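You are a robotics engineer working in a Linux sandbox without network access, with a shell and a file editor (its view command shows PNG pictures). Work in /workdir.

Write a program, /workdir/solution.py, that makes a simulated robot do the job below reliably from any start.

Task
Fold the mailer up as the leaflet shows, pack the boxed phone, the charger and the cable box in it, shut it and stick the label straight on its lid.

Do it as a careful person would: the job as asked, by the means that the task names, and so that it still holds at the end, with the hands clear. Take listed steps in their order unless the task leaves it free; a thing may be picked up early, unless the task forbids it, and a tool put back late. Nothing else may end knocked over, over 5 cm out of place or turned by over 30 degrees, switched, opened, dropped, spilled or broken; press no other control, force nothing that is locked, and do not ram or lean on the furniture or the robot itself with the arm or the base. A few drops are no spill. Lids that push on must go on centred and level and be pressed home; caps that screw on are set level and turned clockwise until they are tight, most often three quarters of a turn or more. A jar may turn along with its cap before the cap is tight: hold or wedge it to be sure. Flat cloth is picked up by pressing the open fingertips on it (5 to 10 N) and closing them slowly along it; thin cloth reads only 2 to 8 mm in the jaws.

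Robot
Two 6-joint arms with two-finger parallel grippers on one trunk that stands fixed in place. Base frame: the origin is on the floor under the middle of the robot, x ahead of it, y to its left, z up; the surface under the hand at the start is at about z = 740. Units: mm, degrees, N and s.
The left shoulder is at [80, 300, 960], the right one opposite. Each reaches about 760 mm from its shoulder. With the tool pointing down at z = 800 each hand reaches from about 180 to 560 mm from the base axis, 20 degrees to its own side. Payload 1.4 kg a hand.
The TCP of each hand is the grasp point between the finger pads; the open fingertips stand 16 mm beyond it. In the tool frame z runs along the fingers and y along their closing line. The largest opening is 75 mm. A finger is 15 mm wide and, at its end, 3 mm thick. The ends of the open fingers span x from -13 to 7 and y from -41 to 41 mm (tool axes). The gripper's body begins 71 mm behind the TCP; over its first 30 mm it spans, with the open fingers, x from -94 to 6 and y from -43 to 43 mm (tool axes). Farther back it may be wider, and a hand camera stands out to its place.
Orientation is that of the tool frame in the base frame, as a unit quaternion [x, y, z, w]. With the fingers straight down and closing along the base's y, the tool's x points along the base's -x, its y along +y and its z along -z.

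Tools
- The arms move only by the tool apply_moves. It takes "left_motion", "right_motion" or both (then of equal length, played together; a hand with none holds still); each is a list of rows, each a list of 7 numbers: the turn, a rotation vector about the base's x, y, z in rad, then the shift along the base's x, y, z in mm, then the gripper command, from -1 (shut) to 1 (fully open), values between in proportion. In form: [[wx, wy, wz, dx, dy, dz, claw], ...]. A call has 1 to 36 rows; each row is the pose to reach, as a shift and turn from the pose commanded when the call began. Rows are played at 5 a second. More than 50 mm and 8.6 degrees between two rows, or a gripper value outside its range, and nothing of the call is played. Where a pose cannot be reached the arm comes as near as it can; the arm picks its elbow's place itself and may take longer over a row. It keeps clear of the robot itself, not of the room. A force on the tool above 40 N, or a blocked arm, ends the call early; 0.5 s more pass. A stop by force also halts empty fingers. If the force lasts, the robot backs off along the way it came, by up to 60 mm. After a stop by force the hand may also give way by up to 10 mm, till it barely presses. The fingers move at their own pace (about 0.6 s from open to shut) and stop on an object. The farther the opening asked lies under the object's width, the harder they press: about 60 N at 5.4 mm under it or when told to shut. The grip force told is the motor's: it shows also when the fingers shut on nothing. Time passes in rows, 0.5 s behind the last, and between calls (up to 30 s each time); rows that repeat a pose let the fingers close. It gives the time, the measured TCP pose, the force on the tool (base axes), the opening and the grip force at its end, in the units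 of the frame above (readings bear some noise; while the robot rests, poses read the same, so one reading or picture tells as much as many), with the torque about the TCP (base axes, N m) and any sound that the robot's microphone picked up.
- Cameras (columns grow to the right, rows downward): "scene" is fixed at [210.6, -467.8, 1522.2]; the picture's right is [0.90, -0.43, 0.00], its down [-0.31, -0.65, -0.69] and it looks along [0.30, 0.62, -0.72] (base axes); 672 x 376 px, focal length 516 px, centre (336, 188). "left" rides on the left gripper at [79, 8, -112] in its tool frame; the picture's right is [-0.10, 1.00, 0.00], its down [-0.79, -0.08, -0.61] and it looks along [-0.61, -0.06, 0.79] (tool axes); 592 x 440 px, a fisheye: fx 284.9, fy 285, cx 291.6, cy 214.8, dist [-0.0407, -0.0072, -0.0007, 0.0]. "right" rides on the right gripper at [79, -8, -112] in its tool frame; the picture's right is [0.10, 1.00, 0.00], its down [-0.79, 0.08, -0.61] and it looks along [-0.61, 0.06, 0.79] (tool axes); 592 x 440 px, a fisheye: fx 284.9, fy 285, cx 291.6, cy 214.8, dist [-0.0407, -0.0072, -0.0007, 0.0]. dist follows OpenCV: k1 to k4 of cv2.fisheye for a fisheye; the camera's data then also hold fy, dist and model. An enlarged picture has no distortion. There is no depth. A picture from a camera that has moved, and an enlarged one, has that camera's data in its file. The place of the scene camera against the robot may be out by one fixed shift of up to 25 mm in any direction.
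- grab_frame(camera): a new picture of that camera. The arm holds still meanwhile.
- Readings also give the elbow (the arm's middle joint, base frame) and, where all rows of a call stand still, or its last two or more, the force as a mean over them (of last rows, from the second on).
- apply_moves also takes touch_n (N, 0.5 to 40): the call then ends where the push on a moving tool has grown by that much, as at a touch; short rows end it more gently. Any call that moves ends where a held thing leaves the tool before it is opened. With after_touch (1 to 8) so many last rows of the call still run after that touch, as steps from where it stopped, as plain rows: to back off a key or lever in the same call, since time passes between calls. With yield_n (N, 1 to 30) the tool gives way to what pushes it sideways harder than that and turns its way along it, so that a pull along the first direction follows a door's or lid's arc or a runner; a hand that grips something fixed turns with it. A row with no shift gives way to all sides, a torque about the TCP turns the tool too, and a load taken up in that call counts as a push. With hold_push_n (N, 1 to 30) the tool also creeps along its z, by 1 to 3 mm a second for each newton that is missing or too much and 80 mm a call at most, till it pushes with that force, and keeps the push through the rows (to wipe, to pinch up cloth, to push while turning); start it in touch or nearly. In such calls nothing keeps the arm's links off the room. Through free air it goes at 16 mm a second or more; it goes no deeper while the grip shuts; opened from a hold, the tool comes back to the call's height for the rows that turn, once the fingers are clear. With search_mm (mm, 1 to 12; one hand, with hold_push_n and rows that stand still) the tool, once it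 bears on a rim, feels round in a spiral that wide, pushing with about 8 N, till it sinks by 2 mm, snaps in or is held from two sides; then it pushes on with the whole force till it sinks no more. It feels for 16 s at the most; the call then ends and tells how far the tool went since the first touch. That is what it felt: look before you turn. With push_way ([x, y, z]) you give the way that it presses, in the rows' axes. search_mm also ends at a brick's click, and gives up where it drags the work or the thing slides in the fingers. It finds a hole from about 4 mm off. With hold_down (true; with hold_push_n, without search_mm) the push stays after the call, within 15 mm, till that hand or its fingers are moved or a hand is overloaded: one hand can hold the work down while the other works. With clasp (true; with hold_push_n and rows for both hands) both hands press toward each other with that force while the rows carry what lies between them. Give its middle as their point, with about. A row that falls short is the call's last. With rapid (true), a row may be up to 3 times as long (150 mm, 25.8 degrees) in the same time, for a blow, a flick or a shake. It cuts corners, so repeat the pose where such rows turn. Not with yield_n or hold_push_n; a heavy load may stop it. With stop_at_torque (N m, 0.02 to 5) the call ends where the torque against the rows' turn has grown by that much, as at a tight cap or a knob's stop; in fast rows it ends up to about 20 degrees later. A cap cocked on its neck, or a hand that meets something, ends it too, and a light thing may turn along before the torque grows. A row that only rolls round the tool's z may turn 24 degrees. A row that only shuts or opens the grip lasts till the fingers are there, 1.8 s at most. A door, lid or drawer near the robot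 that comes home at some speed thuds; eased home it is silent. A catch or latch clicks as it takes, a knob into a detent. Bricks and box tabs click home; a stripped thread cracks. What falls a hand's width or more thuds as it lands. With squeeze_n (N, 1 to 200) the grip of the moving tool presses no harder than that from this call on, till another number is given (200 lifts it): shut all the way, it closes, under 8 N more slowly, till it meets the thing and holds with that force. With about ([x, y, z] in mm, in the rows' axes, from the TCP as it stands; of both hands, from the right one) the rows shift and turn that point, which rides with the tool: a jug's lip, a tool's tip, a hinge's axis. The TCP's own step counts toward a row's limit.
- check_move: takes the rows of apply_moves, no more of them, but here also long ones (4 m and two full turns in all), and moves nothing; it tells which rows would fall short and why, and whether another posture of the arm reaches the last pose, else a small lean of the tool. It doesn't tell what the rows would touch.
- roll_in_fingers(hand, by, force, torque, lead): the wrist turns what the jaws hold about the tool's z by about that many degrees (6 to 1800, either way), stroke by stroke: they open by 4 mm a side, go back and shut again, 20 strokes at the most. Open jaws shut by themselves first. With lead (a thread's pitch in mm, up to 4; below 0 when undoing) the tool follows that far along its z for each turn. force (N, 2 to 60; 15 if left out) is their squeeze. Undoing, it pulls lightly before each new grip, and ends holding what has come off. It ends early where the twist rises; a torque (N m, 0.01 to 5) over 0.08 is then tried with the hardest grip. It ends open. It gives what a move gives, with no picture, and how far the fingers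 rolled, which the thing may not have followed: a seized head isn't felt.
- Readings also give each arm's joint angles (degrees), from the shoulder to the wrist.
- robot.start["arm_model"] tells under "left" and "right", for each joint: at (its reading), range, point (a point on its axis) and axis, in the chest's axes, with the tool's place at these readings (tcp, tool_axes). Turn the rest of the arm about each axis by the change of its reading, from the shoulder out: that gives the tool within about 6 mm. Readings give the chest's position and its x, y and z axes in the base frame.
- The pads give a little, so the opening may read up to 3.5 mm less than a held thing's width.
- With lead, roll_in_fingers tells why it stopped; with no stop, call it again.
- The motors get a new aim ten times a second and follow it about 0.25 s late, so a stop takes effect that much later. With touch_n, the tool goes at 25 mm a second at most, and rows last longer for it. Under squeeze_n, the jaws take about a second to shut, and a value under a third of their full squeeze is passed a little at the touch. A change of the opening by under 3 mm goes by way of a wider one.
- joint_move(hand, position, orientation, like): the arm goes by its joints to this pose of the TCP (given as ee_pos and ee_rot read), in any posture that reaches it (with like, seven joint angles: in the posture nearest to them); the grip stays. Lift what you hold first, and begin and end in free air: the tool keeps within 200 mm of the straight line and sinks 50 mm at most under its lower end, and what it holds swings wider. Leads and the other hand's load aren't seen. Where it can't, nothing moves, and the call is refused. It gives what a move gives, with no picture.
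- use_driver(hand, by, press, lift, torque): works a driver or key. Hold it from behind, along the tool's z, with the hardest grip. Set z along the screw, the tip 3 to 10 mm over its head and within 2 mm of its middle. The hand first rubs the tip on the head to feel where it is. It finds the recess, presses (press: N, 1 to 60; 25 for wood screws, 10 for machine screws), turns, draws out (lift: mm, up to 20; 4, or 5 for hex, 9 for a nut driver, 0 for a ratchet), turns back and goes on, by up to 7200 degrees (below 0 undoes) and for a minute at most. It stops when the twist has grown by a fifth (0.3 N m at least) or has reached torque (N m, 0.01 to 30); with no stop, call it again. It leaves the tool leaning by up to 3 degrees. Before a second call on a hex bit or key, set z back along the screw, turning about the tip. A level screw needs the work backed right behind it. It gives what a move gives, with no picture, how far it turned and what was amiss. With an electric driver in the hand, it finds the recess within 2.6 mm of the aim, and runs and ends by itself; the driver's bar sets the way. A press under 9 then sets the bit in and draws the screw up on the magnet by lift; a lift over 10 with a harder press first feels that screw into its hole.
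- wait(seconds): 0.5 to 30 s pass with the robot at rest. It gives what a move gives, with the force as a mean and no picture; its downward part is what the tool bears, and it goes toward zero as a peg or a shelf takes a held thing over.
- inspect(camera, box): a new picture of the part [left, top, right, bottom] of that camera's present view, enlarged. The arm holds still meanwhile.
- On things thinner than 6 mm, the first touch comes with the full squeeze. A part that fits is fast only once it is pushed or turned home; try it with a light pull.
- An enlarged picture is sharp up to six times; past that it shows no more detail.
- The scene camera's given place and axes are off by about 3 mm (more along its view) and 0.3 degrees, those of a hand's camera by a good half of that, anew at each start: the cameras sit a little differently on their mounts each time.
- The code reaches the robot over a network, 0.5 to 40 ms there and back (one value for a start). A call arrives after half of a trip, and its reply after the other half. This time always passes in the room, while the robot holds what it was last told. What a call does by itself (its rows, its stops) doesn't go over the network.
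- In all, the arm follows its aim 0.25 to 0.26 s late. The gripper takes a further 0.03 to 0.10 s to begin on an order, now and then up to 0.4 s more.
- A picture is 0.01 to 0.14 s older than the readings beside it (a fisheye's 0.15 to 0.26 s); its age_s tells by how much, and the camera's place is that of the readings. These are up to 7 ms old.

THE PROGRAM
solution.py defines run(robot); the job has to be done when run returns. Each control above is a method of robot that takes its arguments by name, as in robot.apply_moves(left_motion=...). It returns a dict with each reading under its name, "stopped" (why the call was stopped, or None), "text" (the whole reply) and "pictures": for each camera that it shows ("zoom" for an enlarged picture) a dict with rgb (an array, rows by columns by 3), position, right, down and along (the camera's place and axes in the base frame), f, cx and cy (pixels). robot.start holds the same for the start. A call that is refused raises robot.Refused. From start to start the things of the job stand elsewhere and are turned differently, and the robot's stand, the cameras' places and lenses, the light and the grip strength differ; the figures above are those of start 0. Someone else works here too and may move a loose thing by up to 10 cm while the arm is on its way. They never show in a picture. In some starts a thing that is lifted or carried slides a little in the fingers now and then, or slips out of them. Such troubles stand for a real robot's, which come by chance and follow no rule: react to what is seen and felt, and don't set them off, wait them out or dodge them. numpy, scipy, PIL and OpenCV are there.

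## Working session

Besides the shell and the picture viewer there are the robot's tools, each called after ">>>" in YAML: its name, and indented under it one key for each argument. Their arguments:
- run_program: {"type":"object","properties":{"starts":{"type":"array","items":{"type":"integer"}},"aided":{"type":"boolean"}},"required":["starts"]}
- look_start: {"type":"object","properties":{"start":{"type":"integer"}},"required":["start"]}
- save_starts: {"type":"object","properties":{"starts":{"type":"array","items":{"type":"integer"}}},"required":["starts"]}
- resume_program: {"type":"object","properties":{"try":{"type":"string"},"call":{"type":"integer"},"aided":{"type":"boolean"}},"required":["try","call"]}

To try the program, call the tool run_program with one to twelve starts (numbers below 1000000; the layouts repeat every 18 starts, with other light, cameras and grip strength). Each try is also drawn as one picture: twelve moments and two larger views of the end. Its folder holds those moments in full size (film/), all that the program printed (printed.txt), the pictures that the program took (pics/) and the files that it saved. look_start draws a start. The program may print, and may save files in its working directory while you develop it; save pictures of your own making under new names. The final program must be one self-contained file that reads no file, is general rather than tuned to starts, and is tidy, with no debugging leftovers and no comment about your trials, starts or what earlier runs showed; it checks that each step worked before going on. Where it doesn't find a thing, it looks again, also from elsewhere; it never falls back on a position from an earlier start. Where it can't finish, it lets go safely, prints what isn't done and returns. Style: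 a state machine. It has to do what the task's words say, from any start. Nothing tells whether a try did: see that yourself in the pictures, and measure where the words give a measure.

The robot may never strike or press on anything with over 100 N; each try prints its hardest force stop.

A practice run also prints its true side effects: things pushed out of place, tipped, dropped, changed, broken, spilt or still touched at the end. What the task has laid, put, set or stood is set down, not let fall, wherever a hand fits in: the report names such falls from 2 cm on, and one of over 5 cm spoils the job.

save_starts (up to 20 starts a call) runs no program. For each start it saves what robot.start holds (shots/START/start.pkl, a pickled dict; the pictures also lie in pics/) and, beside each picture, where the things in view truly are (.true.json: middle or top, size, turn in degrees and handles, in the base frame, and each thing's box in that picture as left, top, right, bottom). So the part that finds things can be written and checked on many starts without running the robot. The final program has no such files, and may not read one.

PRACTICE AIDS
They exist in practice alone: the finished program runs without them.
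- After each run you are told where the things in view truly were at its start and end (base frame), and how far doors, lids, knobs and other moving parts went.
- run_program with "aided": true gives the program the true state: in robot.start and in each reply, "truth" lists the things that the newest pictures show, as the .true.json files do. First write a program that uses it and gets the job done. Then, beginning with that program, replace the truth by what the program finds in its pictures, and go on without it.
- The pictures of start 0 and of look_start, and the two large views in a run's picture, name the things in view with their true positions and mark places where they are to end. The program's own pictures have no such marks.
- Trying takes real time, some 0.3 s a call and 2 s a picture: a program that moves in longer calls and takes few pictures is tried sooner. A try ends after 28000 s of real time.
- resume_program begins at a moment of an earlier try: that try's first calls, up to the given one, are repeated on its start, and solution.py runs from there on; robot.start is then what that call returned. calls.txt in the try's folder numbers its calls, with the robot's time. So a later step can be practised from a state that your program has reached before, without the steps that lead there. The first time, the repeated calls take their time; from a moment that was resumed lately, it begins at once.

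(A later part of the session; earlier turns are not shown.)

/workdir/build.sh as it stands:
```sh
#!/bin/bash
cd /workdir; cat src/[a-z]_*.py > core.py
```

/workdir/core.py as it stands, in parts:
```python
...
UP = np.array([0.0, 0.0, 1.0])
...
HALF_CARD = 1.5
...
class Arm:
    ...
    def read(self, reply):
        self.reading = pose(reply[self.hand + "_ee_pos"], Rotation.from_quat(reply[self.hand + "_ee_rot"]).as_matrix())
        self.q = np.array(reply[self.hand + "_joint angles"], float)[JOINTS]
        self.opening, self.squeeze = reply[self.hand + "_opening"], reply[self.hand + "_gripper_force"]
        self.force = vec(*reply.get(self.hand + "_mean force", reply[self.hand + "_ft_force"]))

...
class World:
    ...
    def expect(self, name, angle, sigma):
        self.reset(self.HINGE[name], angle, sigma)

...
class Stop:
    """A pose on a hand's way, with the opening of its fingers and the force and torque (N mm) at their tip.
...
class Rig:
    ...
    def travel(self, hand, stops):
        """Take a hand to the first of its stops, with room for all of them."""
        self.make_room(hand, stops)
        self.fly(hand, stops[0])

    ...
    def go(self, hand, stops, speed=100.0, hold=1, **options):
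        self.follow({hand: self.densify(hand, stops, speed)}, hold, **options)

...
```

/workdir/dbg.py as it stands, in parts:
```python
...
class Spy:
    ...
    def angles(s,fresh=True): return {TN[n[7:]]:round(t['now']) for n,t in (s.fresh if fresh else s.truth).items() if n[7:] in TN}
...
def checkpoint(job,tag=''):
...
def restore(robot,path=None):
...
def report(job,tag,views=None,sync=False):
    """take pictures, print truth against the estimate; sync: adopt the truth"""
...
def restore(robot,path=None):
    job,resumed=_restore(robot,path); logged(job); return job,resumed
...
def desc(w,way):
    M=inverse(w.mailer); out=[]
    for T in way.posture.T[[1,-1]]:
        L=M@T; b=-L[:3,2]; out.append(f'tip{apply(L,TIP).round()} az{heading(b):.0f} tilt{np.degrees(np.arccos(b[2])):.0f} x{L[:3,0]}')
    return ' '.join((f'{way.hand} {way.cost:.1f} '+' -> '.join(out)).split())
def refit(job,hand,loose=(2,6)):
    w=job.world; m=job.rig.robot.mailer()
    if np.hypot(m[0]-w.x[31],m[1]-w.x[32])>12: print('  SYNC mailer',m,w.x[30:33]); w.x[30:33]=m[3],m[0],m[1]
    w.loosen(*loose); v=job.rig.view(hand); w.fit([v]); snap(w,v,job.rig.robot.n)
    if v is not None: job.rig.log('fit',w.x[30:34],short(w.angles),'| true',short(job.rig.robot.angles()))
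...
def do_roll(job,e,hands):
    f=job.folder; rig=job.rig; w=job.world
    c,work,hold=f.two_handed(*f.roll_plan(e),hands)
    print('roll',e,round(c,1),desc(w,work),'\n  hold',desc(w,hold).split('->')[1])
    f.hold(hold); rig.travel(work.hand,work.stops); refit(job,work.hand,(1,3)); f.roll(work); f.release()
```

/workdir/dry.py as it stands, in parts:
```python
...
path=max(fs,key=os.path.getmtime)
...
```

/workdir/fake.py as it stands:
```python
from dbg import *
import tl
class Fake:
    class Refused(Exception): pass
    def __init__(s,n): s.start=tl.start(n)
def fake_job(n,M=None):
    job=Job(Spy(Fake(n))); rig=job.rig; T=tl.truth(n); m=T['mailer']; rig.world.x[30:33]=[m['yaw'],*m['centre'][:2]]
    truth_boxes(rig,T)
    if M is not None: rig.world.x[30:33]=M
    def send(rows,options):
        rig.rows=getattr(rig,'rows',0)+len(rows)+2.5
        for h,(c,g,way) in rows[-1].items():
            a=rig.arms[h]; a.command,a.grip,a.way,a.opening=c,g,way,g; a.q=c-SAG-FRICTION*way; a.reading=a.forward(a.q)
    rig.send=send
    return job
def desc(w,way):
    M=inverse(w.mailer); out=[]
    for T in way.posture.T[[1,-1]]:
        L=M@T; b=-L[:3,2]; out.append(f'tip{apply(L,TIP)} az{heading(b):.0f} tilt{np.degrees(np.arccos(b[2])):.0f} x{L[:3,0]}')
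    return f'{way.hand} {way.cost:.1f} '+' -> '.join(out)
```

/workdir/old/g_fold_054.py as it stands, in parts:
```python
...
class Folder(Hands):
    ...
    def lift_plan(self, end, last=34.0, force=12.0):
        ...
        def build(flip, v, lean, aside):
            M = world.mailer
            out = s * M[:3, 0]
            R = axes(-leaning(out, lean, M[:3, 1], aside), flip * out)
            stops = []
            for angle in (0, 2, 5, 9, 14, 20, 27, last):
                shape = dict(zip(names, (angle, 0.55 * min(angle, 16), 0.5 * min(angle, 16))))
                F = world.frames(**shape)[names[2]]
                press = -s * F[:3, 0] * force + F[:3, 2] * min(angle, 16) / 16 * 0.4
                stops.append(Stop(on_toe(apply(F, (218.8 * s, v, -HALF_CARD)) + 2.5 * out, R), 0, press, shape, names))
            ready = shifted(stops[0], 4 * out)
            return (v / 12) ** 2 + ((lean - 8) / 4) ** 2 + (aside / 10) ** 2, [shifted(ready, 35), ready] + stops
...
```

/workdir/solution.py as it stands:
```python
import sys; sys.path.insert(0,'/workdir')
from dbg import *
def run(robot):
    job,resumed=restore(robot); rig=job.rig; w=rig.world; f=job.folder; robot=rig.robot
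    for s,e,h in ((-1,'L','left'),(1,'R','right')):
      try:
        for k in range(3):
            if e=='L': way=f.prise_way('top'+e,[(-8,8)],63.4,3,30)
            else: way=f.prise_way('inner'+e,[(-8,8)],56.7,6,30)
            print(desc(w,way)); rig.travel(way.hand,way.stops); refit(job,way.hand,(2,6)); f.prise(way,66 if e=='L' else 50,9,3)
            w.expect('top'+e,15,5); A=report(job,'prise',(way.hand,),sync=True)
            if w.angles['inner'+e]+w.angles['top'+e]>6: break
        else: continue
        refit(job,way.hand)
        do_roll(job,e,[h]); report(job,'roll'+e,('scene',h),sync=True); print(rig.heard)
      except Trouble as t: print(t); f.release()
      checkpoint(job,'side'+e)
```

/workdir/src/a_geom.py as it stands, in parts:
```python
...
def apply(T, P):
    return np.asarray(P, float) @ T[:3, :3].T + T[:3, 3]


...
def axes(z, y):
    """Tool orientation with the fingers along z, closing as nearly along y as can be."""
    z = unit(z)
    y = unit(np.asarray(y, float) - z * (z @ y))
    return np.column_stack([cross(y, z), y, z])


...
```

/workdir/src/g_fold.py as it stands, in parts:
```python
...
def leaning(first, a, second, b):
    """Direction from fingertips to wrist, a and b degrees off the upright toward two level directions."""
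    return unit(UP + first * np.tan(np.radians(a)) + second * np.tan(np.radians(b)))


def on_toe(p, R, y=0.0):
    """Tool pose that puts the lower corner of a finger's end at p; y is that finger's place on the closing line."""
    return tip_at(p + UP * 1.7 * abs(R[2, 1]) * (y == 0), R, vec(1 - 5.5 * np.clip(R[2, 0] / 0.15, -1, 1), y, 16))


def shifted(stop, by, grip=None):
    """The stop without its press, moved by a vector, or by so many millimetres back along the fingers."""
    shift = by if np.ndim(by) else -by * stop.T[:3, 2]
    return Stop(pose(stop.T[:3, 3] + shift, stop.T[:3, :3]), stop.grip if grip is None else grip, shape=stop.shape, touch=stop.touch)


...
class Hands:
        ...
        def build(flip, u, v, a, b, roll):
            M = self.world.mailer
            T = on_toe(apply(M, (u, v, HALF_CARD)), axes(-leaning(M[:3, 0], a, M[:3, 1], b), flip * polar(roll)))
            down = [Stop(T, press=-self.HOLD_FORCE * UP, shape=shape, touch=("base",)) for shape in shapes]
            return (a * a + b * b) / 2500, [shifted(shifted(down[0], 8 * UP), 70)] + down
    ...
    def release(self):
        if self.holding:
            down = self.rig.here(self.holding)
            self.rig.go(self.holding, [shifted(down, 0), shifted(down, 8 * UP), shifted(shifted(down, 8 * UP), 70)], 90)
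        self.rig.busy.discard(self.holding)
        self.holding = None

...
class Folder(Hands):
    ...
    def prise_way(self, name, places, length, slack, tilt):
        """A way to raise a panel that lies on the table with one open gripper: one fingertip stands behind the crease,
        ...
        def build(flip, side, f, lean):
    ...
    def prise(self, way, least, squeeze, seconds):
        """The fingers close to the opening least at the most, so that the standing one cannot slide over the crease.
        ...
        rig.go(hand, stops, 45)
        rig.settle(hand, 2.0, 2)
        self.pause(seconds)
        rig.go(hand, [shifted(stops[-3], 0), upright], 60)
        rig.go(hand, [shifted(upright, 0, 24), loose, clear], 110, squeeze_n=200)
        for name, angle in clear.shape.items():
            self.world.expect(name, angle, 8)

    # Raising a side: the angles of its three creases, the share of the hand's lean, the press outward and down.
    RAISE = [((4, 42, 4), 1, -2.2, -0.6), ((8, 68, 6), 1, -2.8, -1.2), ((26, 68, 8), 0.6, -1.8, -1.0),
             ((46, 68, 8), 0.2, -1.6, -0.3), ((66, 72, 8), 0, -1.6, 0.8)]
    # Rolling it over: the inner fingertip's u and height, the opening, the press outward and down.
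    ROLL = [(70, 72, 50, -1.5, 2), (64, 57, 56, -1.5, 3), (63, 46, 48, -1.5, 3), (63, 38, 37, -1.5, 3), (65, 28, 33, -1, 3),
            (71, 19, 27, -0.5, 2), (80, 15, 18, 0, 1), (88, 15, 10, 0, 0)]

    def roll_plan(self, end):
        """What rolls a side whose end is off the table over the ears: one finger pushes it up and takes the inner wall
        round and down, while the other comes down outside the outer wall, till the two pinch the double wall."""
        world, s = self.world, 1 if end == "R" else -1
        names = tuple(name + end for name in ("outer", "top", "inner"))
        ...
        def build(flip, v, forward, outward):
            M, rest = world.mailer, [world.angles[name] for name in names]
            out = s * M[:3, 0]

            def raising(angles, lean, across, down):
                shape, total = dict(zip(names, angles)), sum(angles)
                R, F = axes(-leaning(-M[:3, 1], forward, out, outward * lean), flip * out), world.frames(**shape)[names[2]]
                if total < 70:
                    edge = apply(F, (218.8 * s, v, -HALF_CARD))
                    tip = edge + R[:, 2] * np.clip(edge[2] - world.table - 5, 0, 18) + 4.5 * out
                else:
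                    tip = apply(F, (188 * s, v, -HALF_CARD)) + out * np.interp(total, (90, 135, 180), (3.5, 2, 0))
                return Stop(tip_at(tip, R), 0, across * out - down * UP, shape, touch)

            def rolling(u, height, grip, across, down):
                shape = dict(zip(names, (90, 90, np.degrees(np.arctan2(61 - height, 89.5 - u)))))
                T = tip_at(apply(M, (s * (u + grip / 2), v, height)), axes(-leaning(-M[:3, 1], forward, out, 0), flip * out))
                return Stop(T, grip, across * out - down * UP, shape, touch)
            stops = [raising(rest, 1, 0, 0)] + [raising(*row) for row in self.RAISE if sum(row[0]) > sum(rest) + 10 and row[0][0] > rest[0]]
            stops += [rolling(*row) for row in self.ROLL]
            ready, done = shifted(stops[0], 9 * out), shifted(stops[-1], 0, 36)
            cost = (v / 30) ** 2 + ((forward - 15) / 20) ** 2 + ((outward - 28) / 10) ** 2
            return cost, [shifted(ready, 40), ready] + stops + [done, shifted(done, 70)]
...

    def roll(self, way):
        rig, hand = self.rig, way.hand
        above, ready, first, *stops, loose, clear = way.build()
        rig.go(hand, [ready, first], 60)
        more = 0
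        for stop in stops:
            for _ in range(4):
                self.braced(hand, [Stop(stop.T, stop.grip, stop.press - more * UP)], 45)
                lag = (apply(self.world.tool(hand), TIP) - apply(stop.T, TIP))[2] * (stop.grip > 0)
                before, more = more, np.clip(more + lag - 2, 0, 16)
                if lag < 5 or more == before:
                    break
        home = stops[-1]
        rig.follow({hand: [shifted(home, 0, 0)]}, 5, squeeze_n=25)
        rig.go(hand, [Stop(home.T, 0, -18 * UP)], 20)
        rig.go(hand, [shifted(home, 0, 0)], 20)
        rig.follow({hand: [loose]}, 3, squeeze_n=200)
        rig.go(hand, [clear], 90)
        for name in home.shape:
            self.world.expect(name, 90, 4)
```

```bash
cd /workdir; grep -E "^(fit|22[0-9]|230) " runs/057_start10/log.txt | sed -n 1,16p | cut -c1-230; cat dry.py; cat lg.sh
```

```text
fit [-95.8 374.6  -5.6 738.8] front=80 back=77 lid=-18 flap=2 feR=88 beR=91 feL=93 beL=95 | true feL=93 beL=95 front=80 back=76 lid=-18
fit [-95.2 373.3  -4.8 738.8] front=80 back=74 lid=-18 flap=2 feR=88 beR=91 feL=94 beL=95 topL=8 | true topL=8 feL=93 beL=95 front=80 back=74 lid=-18
220 t488 fly<travel R[67.4 -7.1 74.6] e[1.4 -3.5 -1.3] felt[0 0 1] F4 | topL=8 feR=88 beR=91 feL=93 beL=95 front=80 back=74 m[375, -2][-95, 0]
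221 t490 hold<do_roll R[47.1 17.5 21.2] e[-1.4 -1.1 1.5] felt[0 1 -1] F7 | beR=91 topL=8 feR=88 back=74 feL=93 front=80 beL=95 m[375, -2][-95, 0]
222 t491 land<hold R[50.1 17. 10.1] e[1.6 -1.6 0.8] felt[-1 1 -2] F4 | beR=91 topL=8 feR=88 back=74 feL=93 beL=95 front=80 m[375, -2][-95, 0]
223 t494 land<hold R[51.2 13.4 -1.4] e[2.7 -5.2 -2.2] felt[0 1 -17] F22 | beR=91 topL=8 feR=88 back=74 feL=93 beL=95 front=80 m[375, -2][-95, 0]
224 t499 fly<travel L[-249.3 -12.5 36.9] e[-1.6 -3.2 -1.8] felt[0 0 0] F3 R[51. 13.5 -1.5] e[2.5 -5.1 -2.2] felt[-1 1 -18] F22 | beR=91 feR=88 back=74 front=80 topL=8 lid=-18 m[375, -2][-95, 0]
fit [-95.1 375.4  -5.8 738.7] front=80 back=74 lid=-19 feR=88 beR=91 feL=94 beL=95 topL=8 | true beR=91 feR=88 back=74 front=80 topL=8 lid=-18
226 t500 roll<do_roll L[-220.7 1. 5.8] e[0.5 1.3 1.8] felt[0 0 0] F6 R[50.3 11.2 -1.5] e[2.4 -5.1 -2.2] felt[-1 1 -18] F22 | beR=91 feR=88 back=74 topL=8 front=80 lid=-18 m[375, -2][-95, 0]
227 t502 braced<roll L[-188. 4.8 39. ] e[6. 1.9 3.1] felt[1 0 2] F4 R[47.4 12.5 -0.5] e[-0.4 -3.8 -1.3] felt[-2 0 -17] F23 | beR=91 topL=8 feR=88 back=74 front=80 beL=95 m[375, -2][-95, 0]
228 t504 braced<roll L[-153.3 1.4 46.2] e[11.7 2.6 6. ] felt[0 0 1] F7 R[47.1 12.8 -0.3] e[-0.7 -3.5 -1.1] felt[-2 0 -17] F23 | beR=91 topL=8 feR=88 back=74 feL=93 beL=95 front=80 m[375, -2][-95, 0]
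229 t505 braced<roll L[-136.9 3.5 64.8] e[11.3 4.7 6.5] felt[0 0 -1] F4 R[47.6 12.4 -0.6] e[-0.2 -3.9 -1.4] felt[-2 1 -17] F23 | beR=91 feR=88 back=74 feL=93 beL=95 topL=8 front=80 m[375, -2][-95, 0]
230 t506 braced<roll L[-114.3 3.1 76.1] e[10.2 4.2 4.7] felt[0 0 -1] F7 R[47.7 12.5 -0.7] e[-0.1 -3.8 -1.5] felt[-1 1 -17] F23 | beR=91 feR=88 back=74 feL=93 beL=95 front=80 topL=8 m[375, -2][-95, 0]
fit [-95.4 376.6  -6.6 738.7] front=80 back=74 lid=-19 feR=88 beR=91 feL=87 beL=86 topL=8 innerL=90 | true feL=87 beL=86 beR=91 feR=88 topL=8 front=80
fit [-95.7 375.9 -10.4 738.7] front=80 back=75 lid=-19 feR=88 beR=91 innerR=7 feL=87 beL=86 topL=8 innerL=90 | true innerR=7 feL=87 beR=91 feR=88 beL=86 topL=8
fit [-95.1 373.5 -12.5 738.7] front=80 back=74 lid=-19 feR=88 beR=91 innerR=7 feL=87 beL=86 topL=8 innerL=90 | true beL=86 back=74 innerR=7 feL=87 front=80 topL=8 lid=-18
"""dry run of solution.py from a checkpoint, kinematics only:  python dry.py RUN CALL"""
import sys,re,collections
from fake import *
import dbg
run,call=sys.argv[1],int(sys.argv[2])
t=float([l for l in open(f'runs/{run}/calls.txt') if l.split()[0]==str(call)][0].split()[1])
mt=1e12
fs=[f for f in glob.glob('ck/*.pkl') if abs(float(os.path.basename(f).split('_')[0])-t)<0.06 and os.path.getmtime(f)<mt+5]
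path=max(fs,key=os.path.getmtime)
class R:
    Refused=Exception; start={'clock':1}
    def __getattr__(s,k): return lambda **kw: {'text':'','stopped':None}
real=dbg.restore
def restore(robot):
    job,_=real(R(),path); rig=job.rig
    def send(rows,options):
        for h,(c,g,way) in rows[-1].items():
            a=rig.arms[h]; a.command,a.grip,a.way,a.opening,a.squeeze=c,g,way,g,10
            a.q=(a.solve(rig.goal[h].T)-rig.world.offset(h)+LASH*way) if rig.goal[h] else c-SAG-FRICTION*way; a.reading=a.forward(a.q)
        P=[Posture(a,np.array([r[h][0] if h in r else a.command for r in rows]),0) for h,a in rig.arms.items()]; g=P[0].from_arm(P[1]).min()
        if g<15: print('   dry: arms',g)
    rig.send=send; rig.take=lambda r:None; rig.view=lambda *a,**k:None; rig.close_up=rig.view; rig.settle=lambda *a,**k:0; rig.felt=lambda h:rig.goal[h].press
    rig.world.fit=lambda *a,**k:(np.ones(len(NAMES))*20,np.ones(len(NAMES))*20)
    rig.robot.fresh=collections.defaultdict(lambda:{'now':0},rig.robot.truth); rig.robot.note=lambda r:None
    return job,True
dbg.restore=restore; dbg.checkpoint=lambda *a:None; dbg.report=lambda job,tag,*a,**k:(print(tag),collections.defaultdict(lambda:20))[1]
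import runpy; runpy.run_path('solution.py')['run'](None); print('dry ok',time.process_time())
#!/bin/bash
# lg.sh RUN FROM TO [keys regex] : compact log
python - "$@" <<'P'
import sys,re,glob
f=glob.glob(f'/workdir/runs/{sys.argv[1]}*/log.txt')[0]; a,b=int(sys.argv[2]),int(sys.argv[3]); keys=sys.argv[4] if len(sys.argv)>4 else '.'; n=0
for l in open(f):
    t=l.split()
    if t[0].isdigit(): n=int(t[0])
    if not a<=n<=b or re.search('fly<|land<hold|release<|settle<',l): continue
    if t[0].isdigit():
        head,tail=l.split(' | '); 
        parts=re.split(r' (?=[LR]\[)',head)
        keep=[p for p in parts[1:] if not re.search(r'felt\[[^\]]* -(1[4-9]|2\d)\]',p)] or parts[1:]
        ang,m=tail.rsplit('m[',1)
        l=' '.join([t[0],t[2].split('<')[0],*[re.sub(r' F\d+','',re.sub(r'-?\d+\.\d*',lambda x:str(round(float(x[0]))),p)) for p in keep],*[x for x in ang.split() if re.match(keys,x)],re.sub(r'[\[\],]+',' ',m).strip()])
    print(l.strip()[:200])
P
```

```bash
cd /workdir; cat src/d_world.py; sed -n 95,291p src/a_geom.py
```

```text
# ---------------------------------------------------------------- what the pictures tell

class View:
    """A picture with the maps that edges are looked for in."""

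    def __init__(self, camera, pic, hands, balls, q=None, way=None):
        self.camera, self.raw, self.q, self.way = camera, pic, q, way
        self.hands, self.balls = hands, balls
        self.rest = np.zeros(6)
        self.colour = cv2.GaussianBlur(pic["rgb"].astype(np.float32), (0, 0), 0.7)
        r, g, b = self.colour.transpose(2, 0, 1)
        total = r + g + b + 25
        hue = (g - b) / np.maximum(r - b, 4)
        card = (np.clip(((r - b) / total - 0.03) / 0.05, 0, 1) * np.clip((hue - 0.4) / 0.08, 0, 1)
                * np.clip((0.95 - hue) / 0.1, 0, 1) * np.clip((total - 110) / 40, 0, 1))
        warmth = (r - b) / 110 / np.sqrt(np.maximum(cv2.blur(total, (9, 9)), 100) / 400)
        self.maps = np.dstack([np.sqrt(total / 400), warmth, card, self.unmasked()]).astype(np.float32)

    def unmasked(self):
        pic = self.raw
        mask = np.zeros(pic["rgb"].shape[:2], np.uint8)
        for T, opening in self.hands:
            for hull in gripper_hulls(opening):
                P = apply(T, hull)
                P = np.concatenate([p + (P - p) * f for p in P for f in (0.25, 0.5, 1)])
                P = P[(P - pic["position"]) @ pic["along"] > 5]
                if len(P) > 3:
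                    cv2.fillConvexPoly(mask, cv2.convexHull(np.clip(project(P, pic), -3000, 3000).astype(np.int32)), 1)
        for centre, radius in self.balls:
            sight = unit(centre - pic["position"])
            across = unit(cross(sight, pic["down"]))
            P = centre + radius * np.array([across * c + cross(sight, across) * s for c, s, _ in map(polar, range(0, 360, 30))])
            if sight @ pic["along"] > 0.3:
                cv2.fillConvexPoly(mask, cv2.convexHull(np.clip(project(P, pic), -3000, 3000).astype(np.int32)), 1)
        free = 1 - cv2.dilate(mask, np.ones((7, 7), np.uint8))
        free[:2] = free[-2:] = free[:, :2] = free[:, -2:] = 0
        if "dist" in pic:
            y, x = np.mgrid[:free.shape[0], :free.shape[1]]
            free[np.hypot(x - pic["cx"], y - pic["cy"]) > 0.98 * pic["f"]] = 0
        return free

    def sample(self, px):
        grid = px.astype(np.float32).reshape(-1, px.shape[-2], 2)
        return cv2.remap(self.maps, grid[..., 0], grid[..., 1], cv2.INTER_LINEAR).reshape(*px.shape[:-1], 4)

    def tip_mark(self, T):
        """How far, in the frame T of its shut gripper, the camera sits from its given place, by the fingertip's outline."""
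        depth = np.arange(2, 22, 1.5)
        sides = [np.column_stack([np.full(len(depth), 6.5), s * (1.7 + 0.155 * depth), 16 - depth]) for s in (1, -1)]
        end = np.array([(6.5, y, 14.4) for y in (-0.6, -0.3, 0, 0.3, 0.6)])
        outward = np.concatenate([np.tile((0, s, 0), (len(depth), 1)) for s in (1, -1)] + [np.tile((0.5, 0, 0.9), (5, 1))])
        camera = apply(inverse(T), self.raw["position"])
        up = unit(cross(vec(0, 1, 0), TIP - camera))
        shifts = np.array([(0, y, 0) + up * h for y in np.arange(-4, 4.1, 0.2) for h in np.arange(-4, 4.1, 0.25)])
        colours = []
        for s in (1, -1):
            P = np.concatenate([*sides, end]) + 0.8 * s * outward - shifts[:, None]
            px = project(apply(T, P.reshape(-1, 3)), self.raw).astype(np.float32).reshape(len(shifts), -1, 2)
            colours.append(cv2.remap(self.colour, px[..., 0], px[..., 1], cv2.INTER_LINEAR))
        body = project(apply(T, [(6.5, y, -14) for y in (-3, 3)]), self.raw).astype(int)
        grey = self.colour[body[:, 1], body[:, 0]].mean(0)
        contrast = np.linalg.norm(colours[0] - grey, axis=-1) - np.linalg.norm(colours[1] - grey, axis=-1)
        score = contrast[:, :-5].mean(1) + 0.5 * contrast[:, -5:].mean(1)
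        return shifts[np.argmax(score)] if contrast[np.argmax(score), -5:].mean() > 30 else None

    def edge_strength(self, pic, Q, X, kind, reach):
        """Across each edge point: offsets in pixels, the strength of an edge there, usable or not, pixels per mm."""
        p = project(Q, pic)
        n = 2 * (project(Q + 0.5 * X, pic) - p)
        scale = np.linalg.norm(n, axis=1) + 1e-9
        t = np.arange(-reach - 4, reach + 4.01, 0.5)
        m = self.sample(p[:, None] + (n / scale[:, None])[:, None] * t[None, :, None])
        count = len(t) - 16

        def at(d, channel):
            return m[:, 8 + d:8 + d + count, channel]
        light, warm, beyond = at(-2, 0) - at(2, 0), at(-2, 1) - at(2, 1), at(8, 2)
        free = np.minimum(np.minimum(at(-6, 3), at(6, 3)), at(0, 3)) > 0.99
        outline = (np.maximum(warm, 0) + 0.5 * np.maximum(light, 0) + 0.3 * np.maximum(-light, 0) * (1 - beyond)) * (1 - 0.6 * beyond)
        strength = np.where(kind[:, None] == AGAINST_ROOM, outline, 1.5 * np.hypot(light, 0.5 * warm))
        return t[8:8 + count], strength * (0.1 + 0.9 * at(-6, 2)) * free, free[:, count // 2], scale


class World:
    """Kalman filter over the arms' joint offsets (a lasting part and one that changes with the posture),
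    the scene camera's mount, the mailer's place and its hinge angles."""

    OFFSET = {"left": slice(0, 6), "right": slice(12, 18)}
    LOCAL = {"left": slice(6, 12), "right": slice(18, 24)}
    SCENE = slice(24, 30)
    MAILER = slice(30, 34)                                  # yaw, x, y, height of the table
    HINGE = {name: 34 + k for k, name in enumerate(HINGES)}
    SIZE = 34 + len(HINGES)
    LOCAL_SIGMA = vec(0.15, 0.17, 0.22, 0.4, 0.4, 0.4)
    HAND_SCATTER = vec(0.1, 0.1, 0.1, 0.3, 0.3, 0.3)        # of a hand's camera about its calibrated pose

    def __init__(self, arms):
        self.arms, self.shapes = arms, {}
        self.x = np.zeros(self.SIZE)
        self.x[33] = 740.0
        self.tip_marks = {hand: [] for hand in HANDS}       # shifts of a hand's camera on its mount, one a picture
        arm = [0.8, 0.8, 1.2, 2.5, 2.5, 2.5, *self.LOCAL_SIGMA]
        self.P = np.diag(vec(*arm, *arm, 0.3, 0.3, 0.3, 14, 14, 14, 5, 20, 20, 1, *[0.05] * len(HINGES)) ** 2)

    @property
    def table(self):
        return self.x[33]

    @property
    def mailer(self):
        return pose(self.x[31:34] + HALF_CARD * UP, yaw_turn(self.x[30]))

    @property
    def angles(self):
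        return {name: self.x[k] for name, k in self.HINGE.items()}

    def frames(self, **changed):
        key = self.x.tobytes(), tuple(sorted(changed.items()))
        if key not in self.shapes:
            if len(self.shapes) > 300:
                self.shapes.clear()
            self.shapes[key] = panel_frames(self.mailer, {**self.angles, **changed})
        return self.shapes[key]

    def doubt(self, name):
        return np.sqrt(self.P[self.HINGE[name], self.HINGE[name]])

    def reset(self, k, value, sigma):
        self.x[k] = value
        self.P[k, :] = self.P[:, k] = 0
        self.P[k, k] = sigma ** 2

    def expect(self, name, angle, sigma):
        self.reset(self.HINGE[name], angle, sigma)

    def loosen(self, turn_sigma, shift_sigma):
        """The mailer may have moved by about this much."""
        self.P[[30, 31, 32], [30, 31, 32]] += vec(turn_sigma, shift_sigma, shift_sigma) ** 2

    def offset(self, hand):
        return self.x[self.OFFSET[hand]] + self.x[self.LOCAL[hand]]

    def drift(self, hand, degrees):
        """An arm's joints have moved so far: what was known of its local offsets fades."""
        local, kept = self.LOCAL[hand], np.exp(-degrees / 70 - 0.03)
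        self.x[local] *= kept
        self.P[local, :] *= kept
        self.P[:, local] *= kept
        self.P[local, local] += np.diag((1 - kept ** 2) * self.LOCAL_SIGMA ** 2)

    def true_joints(self, hand, q, way):
        return q + self.offset(hand) - LASH * way

    def tool(self, hand):
        arm = self.arms[hand]
        return self.correction(hand, arm.q, arm.way) @ arm.reading

    def correction(self, hand, q, way):
        arm = self.arms[hand]
        return arm.forward(self.true_joints(hand, q, way)) @ inverse(arm.forward(q))

    def placed(self, view):
        """The picture with its camera's best known place, the point it turns about, and how the state moves it."""
        J = np.zeros((6, self.SIZE))
        if view.camera == "scene":
            J[:, self.SCENE] = np.eye(6)
            return moved(view.raw, twist(self.x[self.SCENE], view.raw["position"])), view.raw["position"], J
        arm, q = self.arms[view.camera], self.true_joints(view.camera, view.q, view.way)
        T = arm.forward(q)
        mount = np.median(self.tip_marks[view.camera] or [np.zeros(3)], 0)
        J[:, self.OFFSET[view.camera]] = J[:, self.LOCAL[view.camera]] = arm.jacobian(q, T[:3, 3])
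        return moved(view.raw, twist(view.rest, T[:3, 3]) @ T @ pose(mount) @ inverse(arm.forward(view.q))), T[:3, 3], J

    def pic(self, view):
        return self.placed(view)[0]

    def support(self, views, frames, panels=None, reach=1.5):
        """How well the pictures show the edges of these panels: above 0 for each point with an edge, below without."""
        total = 0.0
        for view in views:
            pic = self.pic(view)
            _, Q, X, kind = visible_edges(frames, pic["position"], panels)
            if len(Q):
                _, strength, free, _ = view.edge_strength(pic, Q, X, kind, reach)
                full = np.where(kind == AGAINST_ROOM, 0.3, 0.15)
                total += ((np.minimum(strength.max(1) / full, 1) - 0.35) * np.where(kind == AGAINST_ROOM, 1, 0.6) * free).sum()
        return total

    def scan(self, views, name, low, high, step=3.0, panels=None):
        """Set a hinge to the angle within low..high that the pictures support best."""
        tried = np.arange(low, high + 0.1, step)
        panels = PANELS[name]["carries"] if panels is None else panels
        scores = [self.support(views, self.frames(**{name: a}), panels, 2.0) for a in tried]
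        best = int(np.argmax(scores))
        if scores[best] > 1.5:
            self.expect(name, tried[best], 2 * step)
        return scores[best]

    def aim(self, view, span):
        """Turn a picture's camera by up to span degrees so that the mailer's outline comes to lie on the card's."""
        pic, centre, _ = self.placed(view)
        _, Q, X, kind = visible_edges(self.frames(), pic["position"])
        Q, X = Q[kind == AGAINST_ROOM][::2], X[kind == AGAINST_ROOM][::2]
        if len(Q) < 10:
            return
        for step, extent in ((1.0, span), (0.4, 1.0)):
            pic = self.pic(view)
            grid = np.arange(-extent, extent + 0.01, step)
            tried = np.array([pic["right"] * a + pic["down"] * b + pic["along"] * c
                              for a in grid for b in grid for c in (-extent / 2, 0, extent / 2)])
            width = np.linalg.norm(Q - pic["position"], axis=1)[:, None] * np.radians(step) * 1.2
            turns = Rotation.from_rotvec(-np.radians(tried)).as_matrix()
            P = np.einsum("kij,nj->kni", turns, np.concatenate([Q - X * width, Q + X * width]) - centre) + centre
            m = view.sample(project(P.reshape(-1, 3), pic).reshape(len(tried), -1, 2))
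            within, beyond = m[:, :len(Q)], m[:, len(Q):]
            score = ((within[..., 2] - beyond[..., 2]) * within[..., 3] * beyond[..., 3]).sum(1)
            view.rest[:3] += tried[np.argmax(score - 0.02 * len(Q) * (np.linalg.norm(tried, axis=1) / span) ** 2)]

    def edge_equations(self, views, reach):
        """For each usable edge point: how the unknowns move it, its offset from the edge found, its weight, its panel."""
        frames, parts = self.frames(), []
        for i, view in enumerate(views):
            pic, centre, by_state = self.placed(view)
            panel, Q, X, kind = visible_edges(frames, pic["position"])
            if not len(Q):
                continue
            t, strength, free, scale = view.edge_strength(pic, Q, X, kind, reach)
            peak = np.zeros(strength.shape, bool)
            peak[:, 1:-1] = (strength[:, 1:-1] >= strength[:, :-2]) & (strength[:, 1:-1] > strength[:, 2:])
            score = np.minimum(strength, 0.5) * peak * np.exp(-0.72 * (t / reach) ** 2)
            rows, j = np.arange(len(Q)), np.clip(score.argmax(1), 1, len(t) - 2)
            before, at, after = strength[rows, j - 1], strength[rows, j], strength[rows, j + 1]
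            offset = t[j] + 0.25 * np.clip((before - after) / np.minimum(before - 2 * at + after, -1e-6), -1, 1)
            weight = np.clip((score[rows, j] > 0) * (at - 0.03) / 0.15, 0, 1) * np.where(kind == AGAINST_ROOM, 1, 0.35)
            G = X * scale[:, None]
            by_camera = -np.hstack([np.radians(cross(Q - centre, G)), G])
            J = np.zeros((len(Q), self.SIZE + 6 * len(views)))
            J[:, :self.SIZE] = by_camera @ by_state
            J[:, self.SIZE + 6 * i:self.SIZE + 6 * i + 6] = by_camera
            J[:, self.MAILER] = np.column_stack([np.radians(cross(Q - frames["base"][:3, 3], G)[:, 2]), G])
            for name, k in self.HINGE.items():
                carried, F = np.isin(panel, PANELS[name]["carries"]), frames[name]
                swing = cross(F[:3, :3] @ PANELS[name]["axis"], Q[carried] - apply(F, PANELS[name]["hinge"]))
                J[carried, k] = np.radians((swing * G[carried]).sum(1))
            parts.append((J[free], offset[free], weight[free], panel[free]))
        return [np.concatenate(part) for part in zip(*parts)]

    def fit(self, views, reaches=(8, 5, 3, 2, 2), scatter=1.0):
        """Update the state from the mailer's edges in the views. Returns the edge points found and looked for, by panel."""
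        sigma = np.concatenate([self.HAND_SCATTER * (scatter if v.camera != "scene" else 1e-3) for v in views])
        size = self.SIZE + len(sigma)
        prior = np.zeros((size, size))
        prior[:self.SIZE, :self.SIZE] = np.linalg.inv(self.P)
        prior[self.SIZE:, self.SIZE:] = np.diag(sigma ** -2.0)
        mean = np.concatenate([self.x, np.zeros(len(sigma))])
        found = sought = np.zeros(len(NAMES), int)
        A = prior
        for reach in reaches:
            equations = self.edge_equations(views, reach)
            if not equations:
                break
            J, offset, weight, panel = equations
            x = np.concatenate([self.x] + [v.rest for v in views])
            step = np.zeros(size)
            for width in (0.7 * reach, 0.4 * reach, 0.3 * reach, max(0.6, 0.2 * reach)):
                W = weight / (1 + ((offset - J @ step) / width) ** 2) / (1.2 + 0.3 * width) ** 2
                A = J.T @ (J * W[:, None]) + prior
                step = np.linalg.solve(A, J.T @ (W * offset) - prior @ (x - mean))
            x += step
            self.x = x[:self.SIZE]
            for view, rest in zip(views, x[self.SIZE:].reshape(-1, 6)):
                view.rest = rest
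            good = (weight > 0.05) & (np.abs(offset - J @ step) < 1.3)
            found, sought = np.bincount(panel[good], minlength=len(NAMES)), np.bincount(panel, minlength=len(NAMES))
        self.P = np.linalg.inv(A)[:self.SIZE, :self.SIZE]
        self.P = (self.P + self.P.T) / 2
        return found, sought

def axes(z, y):
    """Tool orientation with the fingers along z, closing as nearly along y as can be."""
    z = unit(z)
    y = unit(np.asarray(y, float) - z * (z @ y))
    return np.column_stack([cross(y, z), y, z])


def inside(poly, Q):
    a, b = poly[None], np.roll(poly, -1, 0)[None]
    x, y = Q[:, None, 0], Q[:, None, 1]
    straddles = (a[..., 1] > y) != (b[..., 1] > y)
    left_of = x < (b[..., 0] - a[..., 0]) * (y - a[..., 1]) / (b[..., 1] - a[..., 1] + 1e-12) + a[..., 0]
    return (straddles & left_of).sum(1) % 2 == 1


def project(P, pic):
    d = np.atleast_2d(P) - pic["position"]
    x, y, z = d @ pic["right"], d @ pic["down"], d @ pic["along"]
    if "dist" in pic:
        r = np.hypot(x, y) + 1e-9
        t = np.minimum(np.arctan2(r, z), 1.7)
        scale = t * np.polyval([*pic["dist"][::-1], 1], t * t) / r
    else:
        scale = 1 / np.maximum(z, 1.0)
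    return np.column_stack([pic["f"] * scale * x + pic["cx"], pic.get("fy", pic["f"]) * scale * y + pic["cy"]])


def rays(px, pic):
    px = np.atleast_2d(px).astype(float)
    x, y = (px[:, 0] - pic["cx"]) / pic["f"], (px[:, 1] - pic["cy"]) / pic.get("fy", pic["f"])
    z = np.ones_like(x)
    if "dist" in pic:
        r = t = np.hypot(x, y) + 1e-9
        for _ in range(8):
            t = np.minimum(r / np.polyval([*pic["dist"][::-1], 1], t * t), 1.7)
        x, y, z = x / r * np.sin(t), y / r * np.sin(t), np.cos(t)
    d = np.outer(x, pic["right"]) + np.outer(y, pic["down"]) + np.outer(z, pic["along"])
    return d / np.linalg.norm(d, axis=1)[:, None]


def on_plane(px, pic, z):
    d = rays(px, pic)
    return pic["position"] + d * ((z - pic["position"][2]) / np.minimum(d[:, 2], -1e-3))[:, None]


def moved(pic, D):
    out = dict(pic, position=apply(D, pic["position"]))
    for key in ("right", "down", "along"):
        out[key] = D[:3, :3] @ pic[key]
    return out


# ---------------------------------------------------------------- the mailer's panels
# Mailer frame: u along the long side, v from the front wall toward the lid, w up; the origin is in the
# middle of the card's thickness. Hinge angles are 0 when flat and grow as a panel folds inward.

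HALF_CARD = 1.5


def make_panels():
    def mirrored(half):
        return half + [(-u, v) for u, v in half[::-1]]

    def arc(centre, radius, first, last, count):
        return [tuple(centre + radius * polar(a)[:2]) for a in np.linspace(first, last, count)]

    table = {
        "base": (None, None, None, mirrored([(96.2, -57.5), (96.2, 57.5)])),
        "front": ("base", (0, -57.5), (0, -1), mirrored(arc((0, -116.3), 10.7, 90, 0, 4) + [(93, -116.3), (93, -57.5)])),
        "back": ("base", (0, 57.5), (0, 1), mirrored([(93, 57.5), (93, 116.6)])),
        "lid": ("back", (0, 116.6), (0, 1), mirrored([(85.2, 116.6), (85.2, 228.3)])),
        "flap": ("lid", (0, 228.3), (0, 1), mirrored([(80.4, 228.3)] + arc((58.4, 258.2), 22, 0, 90, 5)))}
    ear = vec((93, 60.4), (142, 60.4), (146.3, 64.5), (146.3, 98.4), (121, 112), (93, 114))
    wing = vec((85.2, 119), (95.3, 120.6), (107.2, 127.8), (117.8, 138.4), (134.8, 165.2), (134.8, 203.7), (85.2, 220.8))
    inner = vec((162.1, 54.7), (218.8, 52), (218.8, 41), (220.9, 38.5), (220.9, 21.5), (218.8, 19))
    for end, s in (("R", 1), ("L", -1)):
        def strip(u0, v0, u1, v1):
            return [(s * u0, -v0), (s * u1, -v1), (s * u1, v1), (s * u0, v0)]
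        table["front ear" + end] = ("front", (93 * s, 0), (s, 0), ear * (s, -1))
        table["back ear" + end] = ("back", (93 * s, 0), (s, 0), ear * (s, 1))
        table["wing" + end] = ("lid", (84.9 * s, 0), (s, 0), wing * (s, 1))
        table["outer" + end] = ("base", (96.2 * s, 0), (s, 0), strip(96.2, 58.5, 155.4, 58.5))
        table["top" + end] = ("outer" + end, (155.4 * s, 0), (s, 0), strip(155.4, 54.7, 162.1, 54.7))
        table["inner" + end] = ("top" + end, (162.1 * s, 0), (s, 0), np.concatenate([inner * (s, -1), inner[::-1] * (s, 1)]))
    panels = {}
    for name, (parent, hinge, out, poly) in table.items():
        poly = np.array(poly, float)
        u, v = poly.T
        anticlockwise = (u * np.roll(v, -1) - v * np.roll(u, -1)).sum() > 0
        panels[name] = {"parent": parent, "poly": poly if anticlockwise else poly[::-1], "carries": []}
        if parent:
            panels[name].update(hinge=vec(*hinge, 0), out=vec(*out, 0), axis=cross(vec(*out, 0), UP))
    for k, name in enumerate(panels):
        while name:
            panels[name]["carries"].append(k)
            name = panels[name]["parent"]
    return panels


PANELS = make_panels()
NAMES = list(PANELS)
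HINGES = NAMES[1:]
CUT, SLOT = -1, -2


def edge_samples(step=5.0):
    """Points along all cuts and creases: their panel, what lies across (a panel, CUT or SLOT), place, way out."""
    rows = []
    for k, name in enumerate(NAMES):
        poly = PANELS[name]["poly"]
        for a, b in zip(poly, np.roll(poly, -1, 0)):
            length = np.linalg.norm(b - a)
            out = vec(b[1] - a[1], a[0] - b[0]) / max(length, 1e-9)
            count = int(length / step + 0.25)
            for f in (np.arange(count) + 0.5) / max(count, 1):
                p = a + (b - a) * f
                across = [j for j, n in enumerate(NAMES) if j != k and inside(PANELS[n]["poly"], p[None] + 0.7 * out)[0]]
                if not across or NAMES[across[0]] == PANELS[name]["parent"]:
                    rows.append((k, across[0] if across else CUT, *p, 0, *out, 0))
    for s in (1, -1):
        for v in (-39, -33, -27, -21, 21, 27, 33, 39):
            rows += [(0, SLOT, 87.3 * s, v, 0, s, 0, 0), (0, SLOT, 92 * s, v, 0, -s, 0, 0)]
    rows = np.array(rows)
    return rows[:, 0].astype(int), rows[:, 1].astype(int), rows[:, 2:5], rows[:, 5:8]


EDGE_PANEL, EDGE_ACROSS, EDGE_AT, EDGE_OUT = edge_samples()
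AGAINST_ROOM, AGAINST_CARD, CREASE = 0, 1, 2


def panel_frames(T, angles):
    frames = {"base": T}
    for name in HINGES:
        panel = PANELS[name]
        R = turn(panel["axis"] * angles.get(name, 0.0))
        frames[name] = frames[panel["parent"]] @ pose(panel["hinge"] - R @ panel["hinge"], R)
    return frames


def cast(frames, eye, P):
    """For each panel, the fraction of the way from eye to P at which the ray meets it (inf: it misses)."""
    out = np.full((len(NAMES), len(P)), np.inf)
    for k, name in enumerate(NAMES):
        R, poly = frames[name][:3, :3], PANELS[name]["poly"]
        e, d = (eye - frames[name][:3, 3]) @ R, (P - eye) @ R
        s = -e[2] / np.where(np.abs(d[:, 2]) < 1e-9, 1e-9, d[:, 2])
        Q = e[:2] + s[:, None] * d[:, :2]
        hit = (s > 0) & (Q >= poly.min(0)).all(1) & (Q <= poly.max(0)).all(1)
        if hit.any():
            hit[hit] = inside(poly, Q[hit])
        out[k, hit] = s[hit]
    return out


def visible_edges(frames, eye, panels=None):
    """Edge points seen from eye: their panel, place, way out across the line of sight, and kind."""
    pick = np.ones(len(EDGE_AT), bool) if panels is None else np.isin(EDGE_PANEL, panels)
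    panel, across = EDGE_PANEL[pick], EDGE_ACROSS[pick]
    M = np.array([frames[name] for name in NAMES])
    R = M[panel, :3, :3]
    P = np.einsum("nij,nj->ni", R, EDGE_AT[pick]) + M[panel, :3, 3]
    out, normal = np.einsum("nij,nj->ni", R, EDGE_OUT[pick]), R[:, :, 2]
    distance = np.linalg.norm(eye - P, axis=1)
    sight = (eye - P) / distance[:, None]
    X = cross(cross(normal, out), sight)
    X *= (np.sign((X * out).sum(1)) / (np.linalg.norm(X, axis=1) + 1e-9))[:, None]
    normal2 = M[np.maximum(across, 0), :3, 2]
    facing, facing2, bend = (normal * sight).sum(1), (normal2 * sight).sum(1), (normal * normal2).sum(1)
    rim = (across >= 0) & (facing * facing2 < 0)
    fold = (across >= 0) & ~rim
    mitre = np.where(facing > 0, np.maximum(1 + bend, 0.5), np.sqrt(2 + 2 * bend + 1e-6))
    lift = np.where(fold[:, None], (normal + normal2) / mitre[:, None], normal) * np.sign(facing)[:, None]
    Q = P + HALF_CARD * np.where(rim[:, None], X, lift)
    Q += X * (0.23 * (across < 0) * np.maximum((out * sight).sum(1), 0))[:, None]
    both = np.abs([facing, facing2])
    keep = (np.where(rim, both.max(0), np.where(fold, both.min(0), both[0])) > 0.12) & ~(fold & (bend > 0.8))
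    panel, across, Q, X, fold, distance = (a[keep] for a in (panel, across, Q, X, fold, distance))
    count = len(Q)
    meets = cast(frames, eye, np.concatenate([Q + 2 * X, Q - X])).reshape(len(NAMES), 2, count)
    meets[panel, :, np.arange(count)] = np.inf
    meets[np.where(across >= 0, across, panel), :, np.arange(count)] = np.inf
    seen = ~((meets - 1) * distance < -4).any((0, 1))
    kind = np.where(fold, CREASE, np.where(np.isfinite(meets[:, 0]).any(0) & (across != SLOT), AGAINST_CARD, AGAINST_ROOM))
    return panel[seen], Q[seen], X[seen], kind[seen]


def gripper_hulls(opening):
    """Convex pieces of a gripper, in its tool frame."""
    hulls = []
    for s in (1, -1):
        def section(z, x0, thick):
            return [(x, s * (opening / 2 + y), z) for x in (x0, 7) for y in (0, thick)]
        hulls += [section(16, -5, 2) + section(-9, -28, 5.5), section(-9, -28, 5.5) + section(-40, -57, 18),
                  section(-40, -57, 18) + section(-57, -94, 26) + section(-71, -94, 26)]
    hulls.append([(x, y, z) for x in (-94, 7) for y in (-46, 46) for z in (-66, -101)])
    hulls.append([(x, y, z) for x in (-75, -13) for y in (-31, 31) for z in (-101, -200)])
    return [np.array(h, float) for h in hulls]
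```

```bash
cd /workdir; python - <<'EOF'
p='src/g_fold.py'; s=open(p).read()
a=s.index('    # Raising a side:'); b=s.index('    # Rolling it over:')
s=s[:a]+'''    # Raising a side: the fingertip's u and height, the share of its lean, the press outward and down, the three creases.
    RAISE = [(236, 4, 1, 0, 0, (0, 0, 10)), (211, 4, 1, -1, 0, (0, 5, 10)), (199, 15, 1, -2.5, -0.5, (2, 12, 25)),
             (171, 18, 1, -3.5, -1, (8, 14, 45)), (151, 28, 0.8, -3, -1.5, (28, 10, 30)), (131, 45, 0.5, -2.5, -1, (52, 8, 25)),
             (108, 62, 0.2, -2.5, -0.3, (78, 8, 25)), (91, 84, 0, -2, 0.5, (90, 12, 30)), (76, 84, 0, -2, 1, (90, 14, 50))]
'''+s[b:]
a=s.index('            M, rest = world.mailer, [world.angles[name] for name in names]'); b=s.index('            def rolling(')
s=s[:a]+'''            M = world.mailer
            out = s * M[:3, 0]

            def raising(u, height, lean, across, down, angles):
                R = axes(-leaning(-M[:3, 1], forward, out, outward * lean), flip * out)
                return Stop(on_toe(apply(M, (s * u, v, height - HALF_CARD)), R), 0, across * out - down * UP, dict(zip(names, angles)), touch)

'''+s[b:]
a=s.index('            stops = [raising(rest, 1, 0, 0)]'); b=s.index('    def roll(self, way):')
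s=s[:a]+'''            stops = [raising(*row) for row in self.RAISE] + [rolling(*row) for row in self.ROLL]
            done = shifted(stops[-1], 0, 36)
            cost = (v / 30) ** 2 + ((forward - 15) / 20) ** 2 + ((outward - 42) / 8) ** 2
            return cost, [shifted(stops[0], 35 * UP)] + stops + [done, shifted(done, 70)]
        return build, [(-35, 15), (-10, 32), (20, 48)]

'''+s[b:]
s=s.replace('''        above, ready, first, *stops, loose, clear = way.build()
        rig.go(hand, [ready, first], 60)
''','''        above, ready, *stops, loose, clear = way.build()
        rig.go(hand, [ready], 45)
''')
open(p,'w').write(s)
EOF
./build.sh
cat > solution.py <<'EOF'
import sys; sys.path.insert(0,'/workdir')
from dbg import *
def run(robot):
    job,resumed=restore(robot); rig=job.rig; w=rig.world; f=job.folder; robot=rig.robot
    for s,e,h in ((-1,'L','left'),(1,'R','right')):
      try:
        for k in range(3):
            way=f.prise_way('inner'+e,[(-8,8)],56.7,6,40)
            print(desc(w,way)); rig.travel(way.hand,way.stops); refit(job,way.hand,(2,6)); f.prise(way,48,11,2)
            w.expect('inner'+e,12,5); A=report(job,'prise',(way.hand,),sync=True)
            if w.angles['inner'+e]+w.angles['top'+e]>6: break
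        else: continue
        refit(job,way.hand)
        do_roll(job,e,[h]); report(job,'roll'+e,('scene',h),sync=True); print(rig.heard)
      except Trouble as t: print(t); f.release()
      checkpoint(job,'side'+e)
EOF
python dry.py 054_start10 203 2>&1 | tail -12
```

```text
   dry: arms 14.382976590053055
   dry: arms -3.661428371957676
   dry: arms 2.537642078453466
   dry: arms 7.448438457147908
prise
roll L 1.0 left 0.6 tip[-236. 12. 5.] az-155 tilt42 x[ 0. -0.9 -0.4] -> tip[-93. -18. 80.] az-90 tilt21 x[-0. -0.9 -0.4] 
  hold  tip[ 41. -32. 4.] az-5 tilt27 x[ 0.8 -0.5 -0.4]
rollL

left 115.6 tip[190. -3. 2.] az-85 tilt25 x[0. 0.9 0.4] -> tip[178. -3. 24.] az-143 tilt44 x[-0.3 0.9 0.3]
there is no free way for the left hand
dry ok 7.194453553
```

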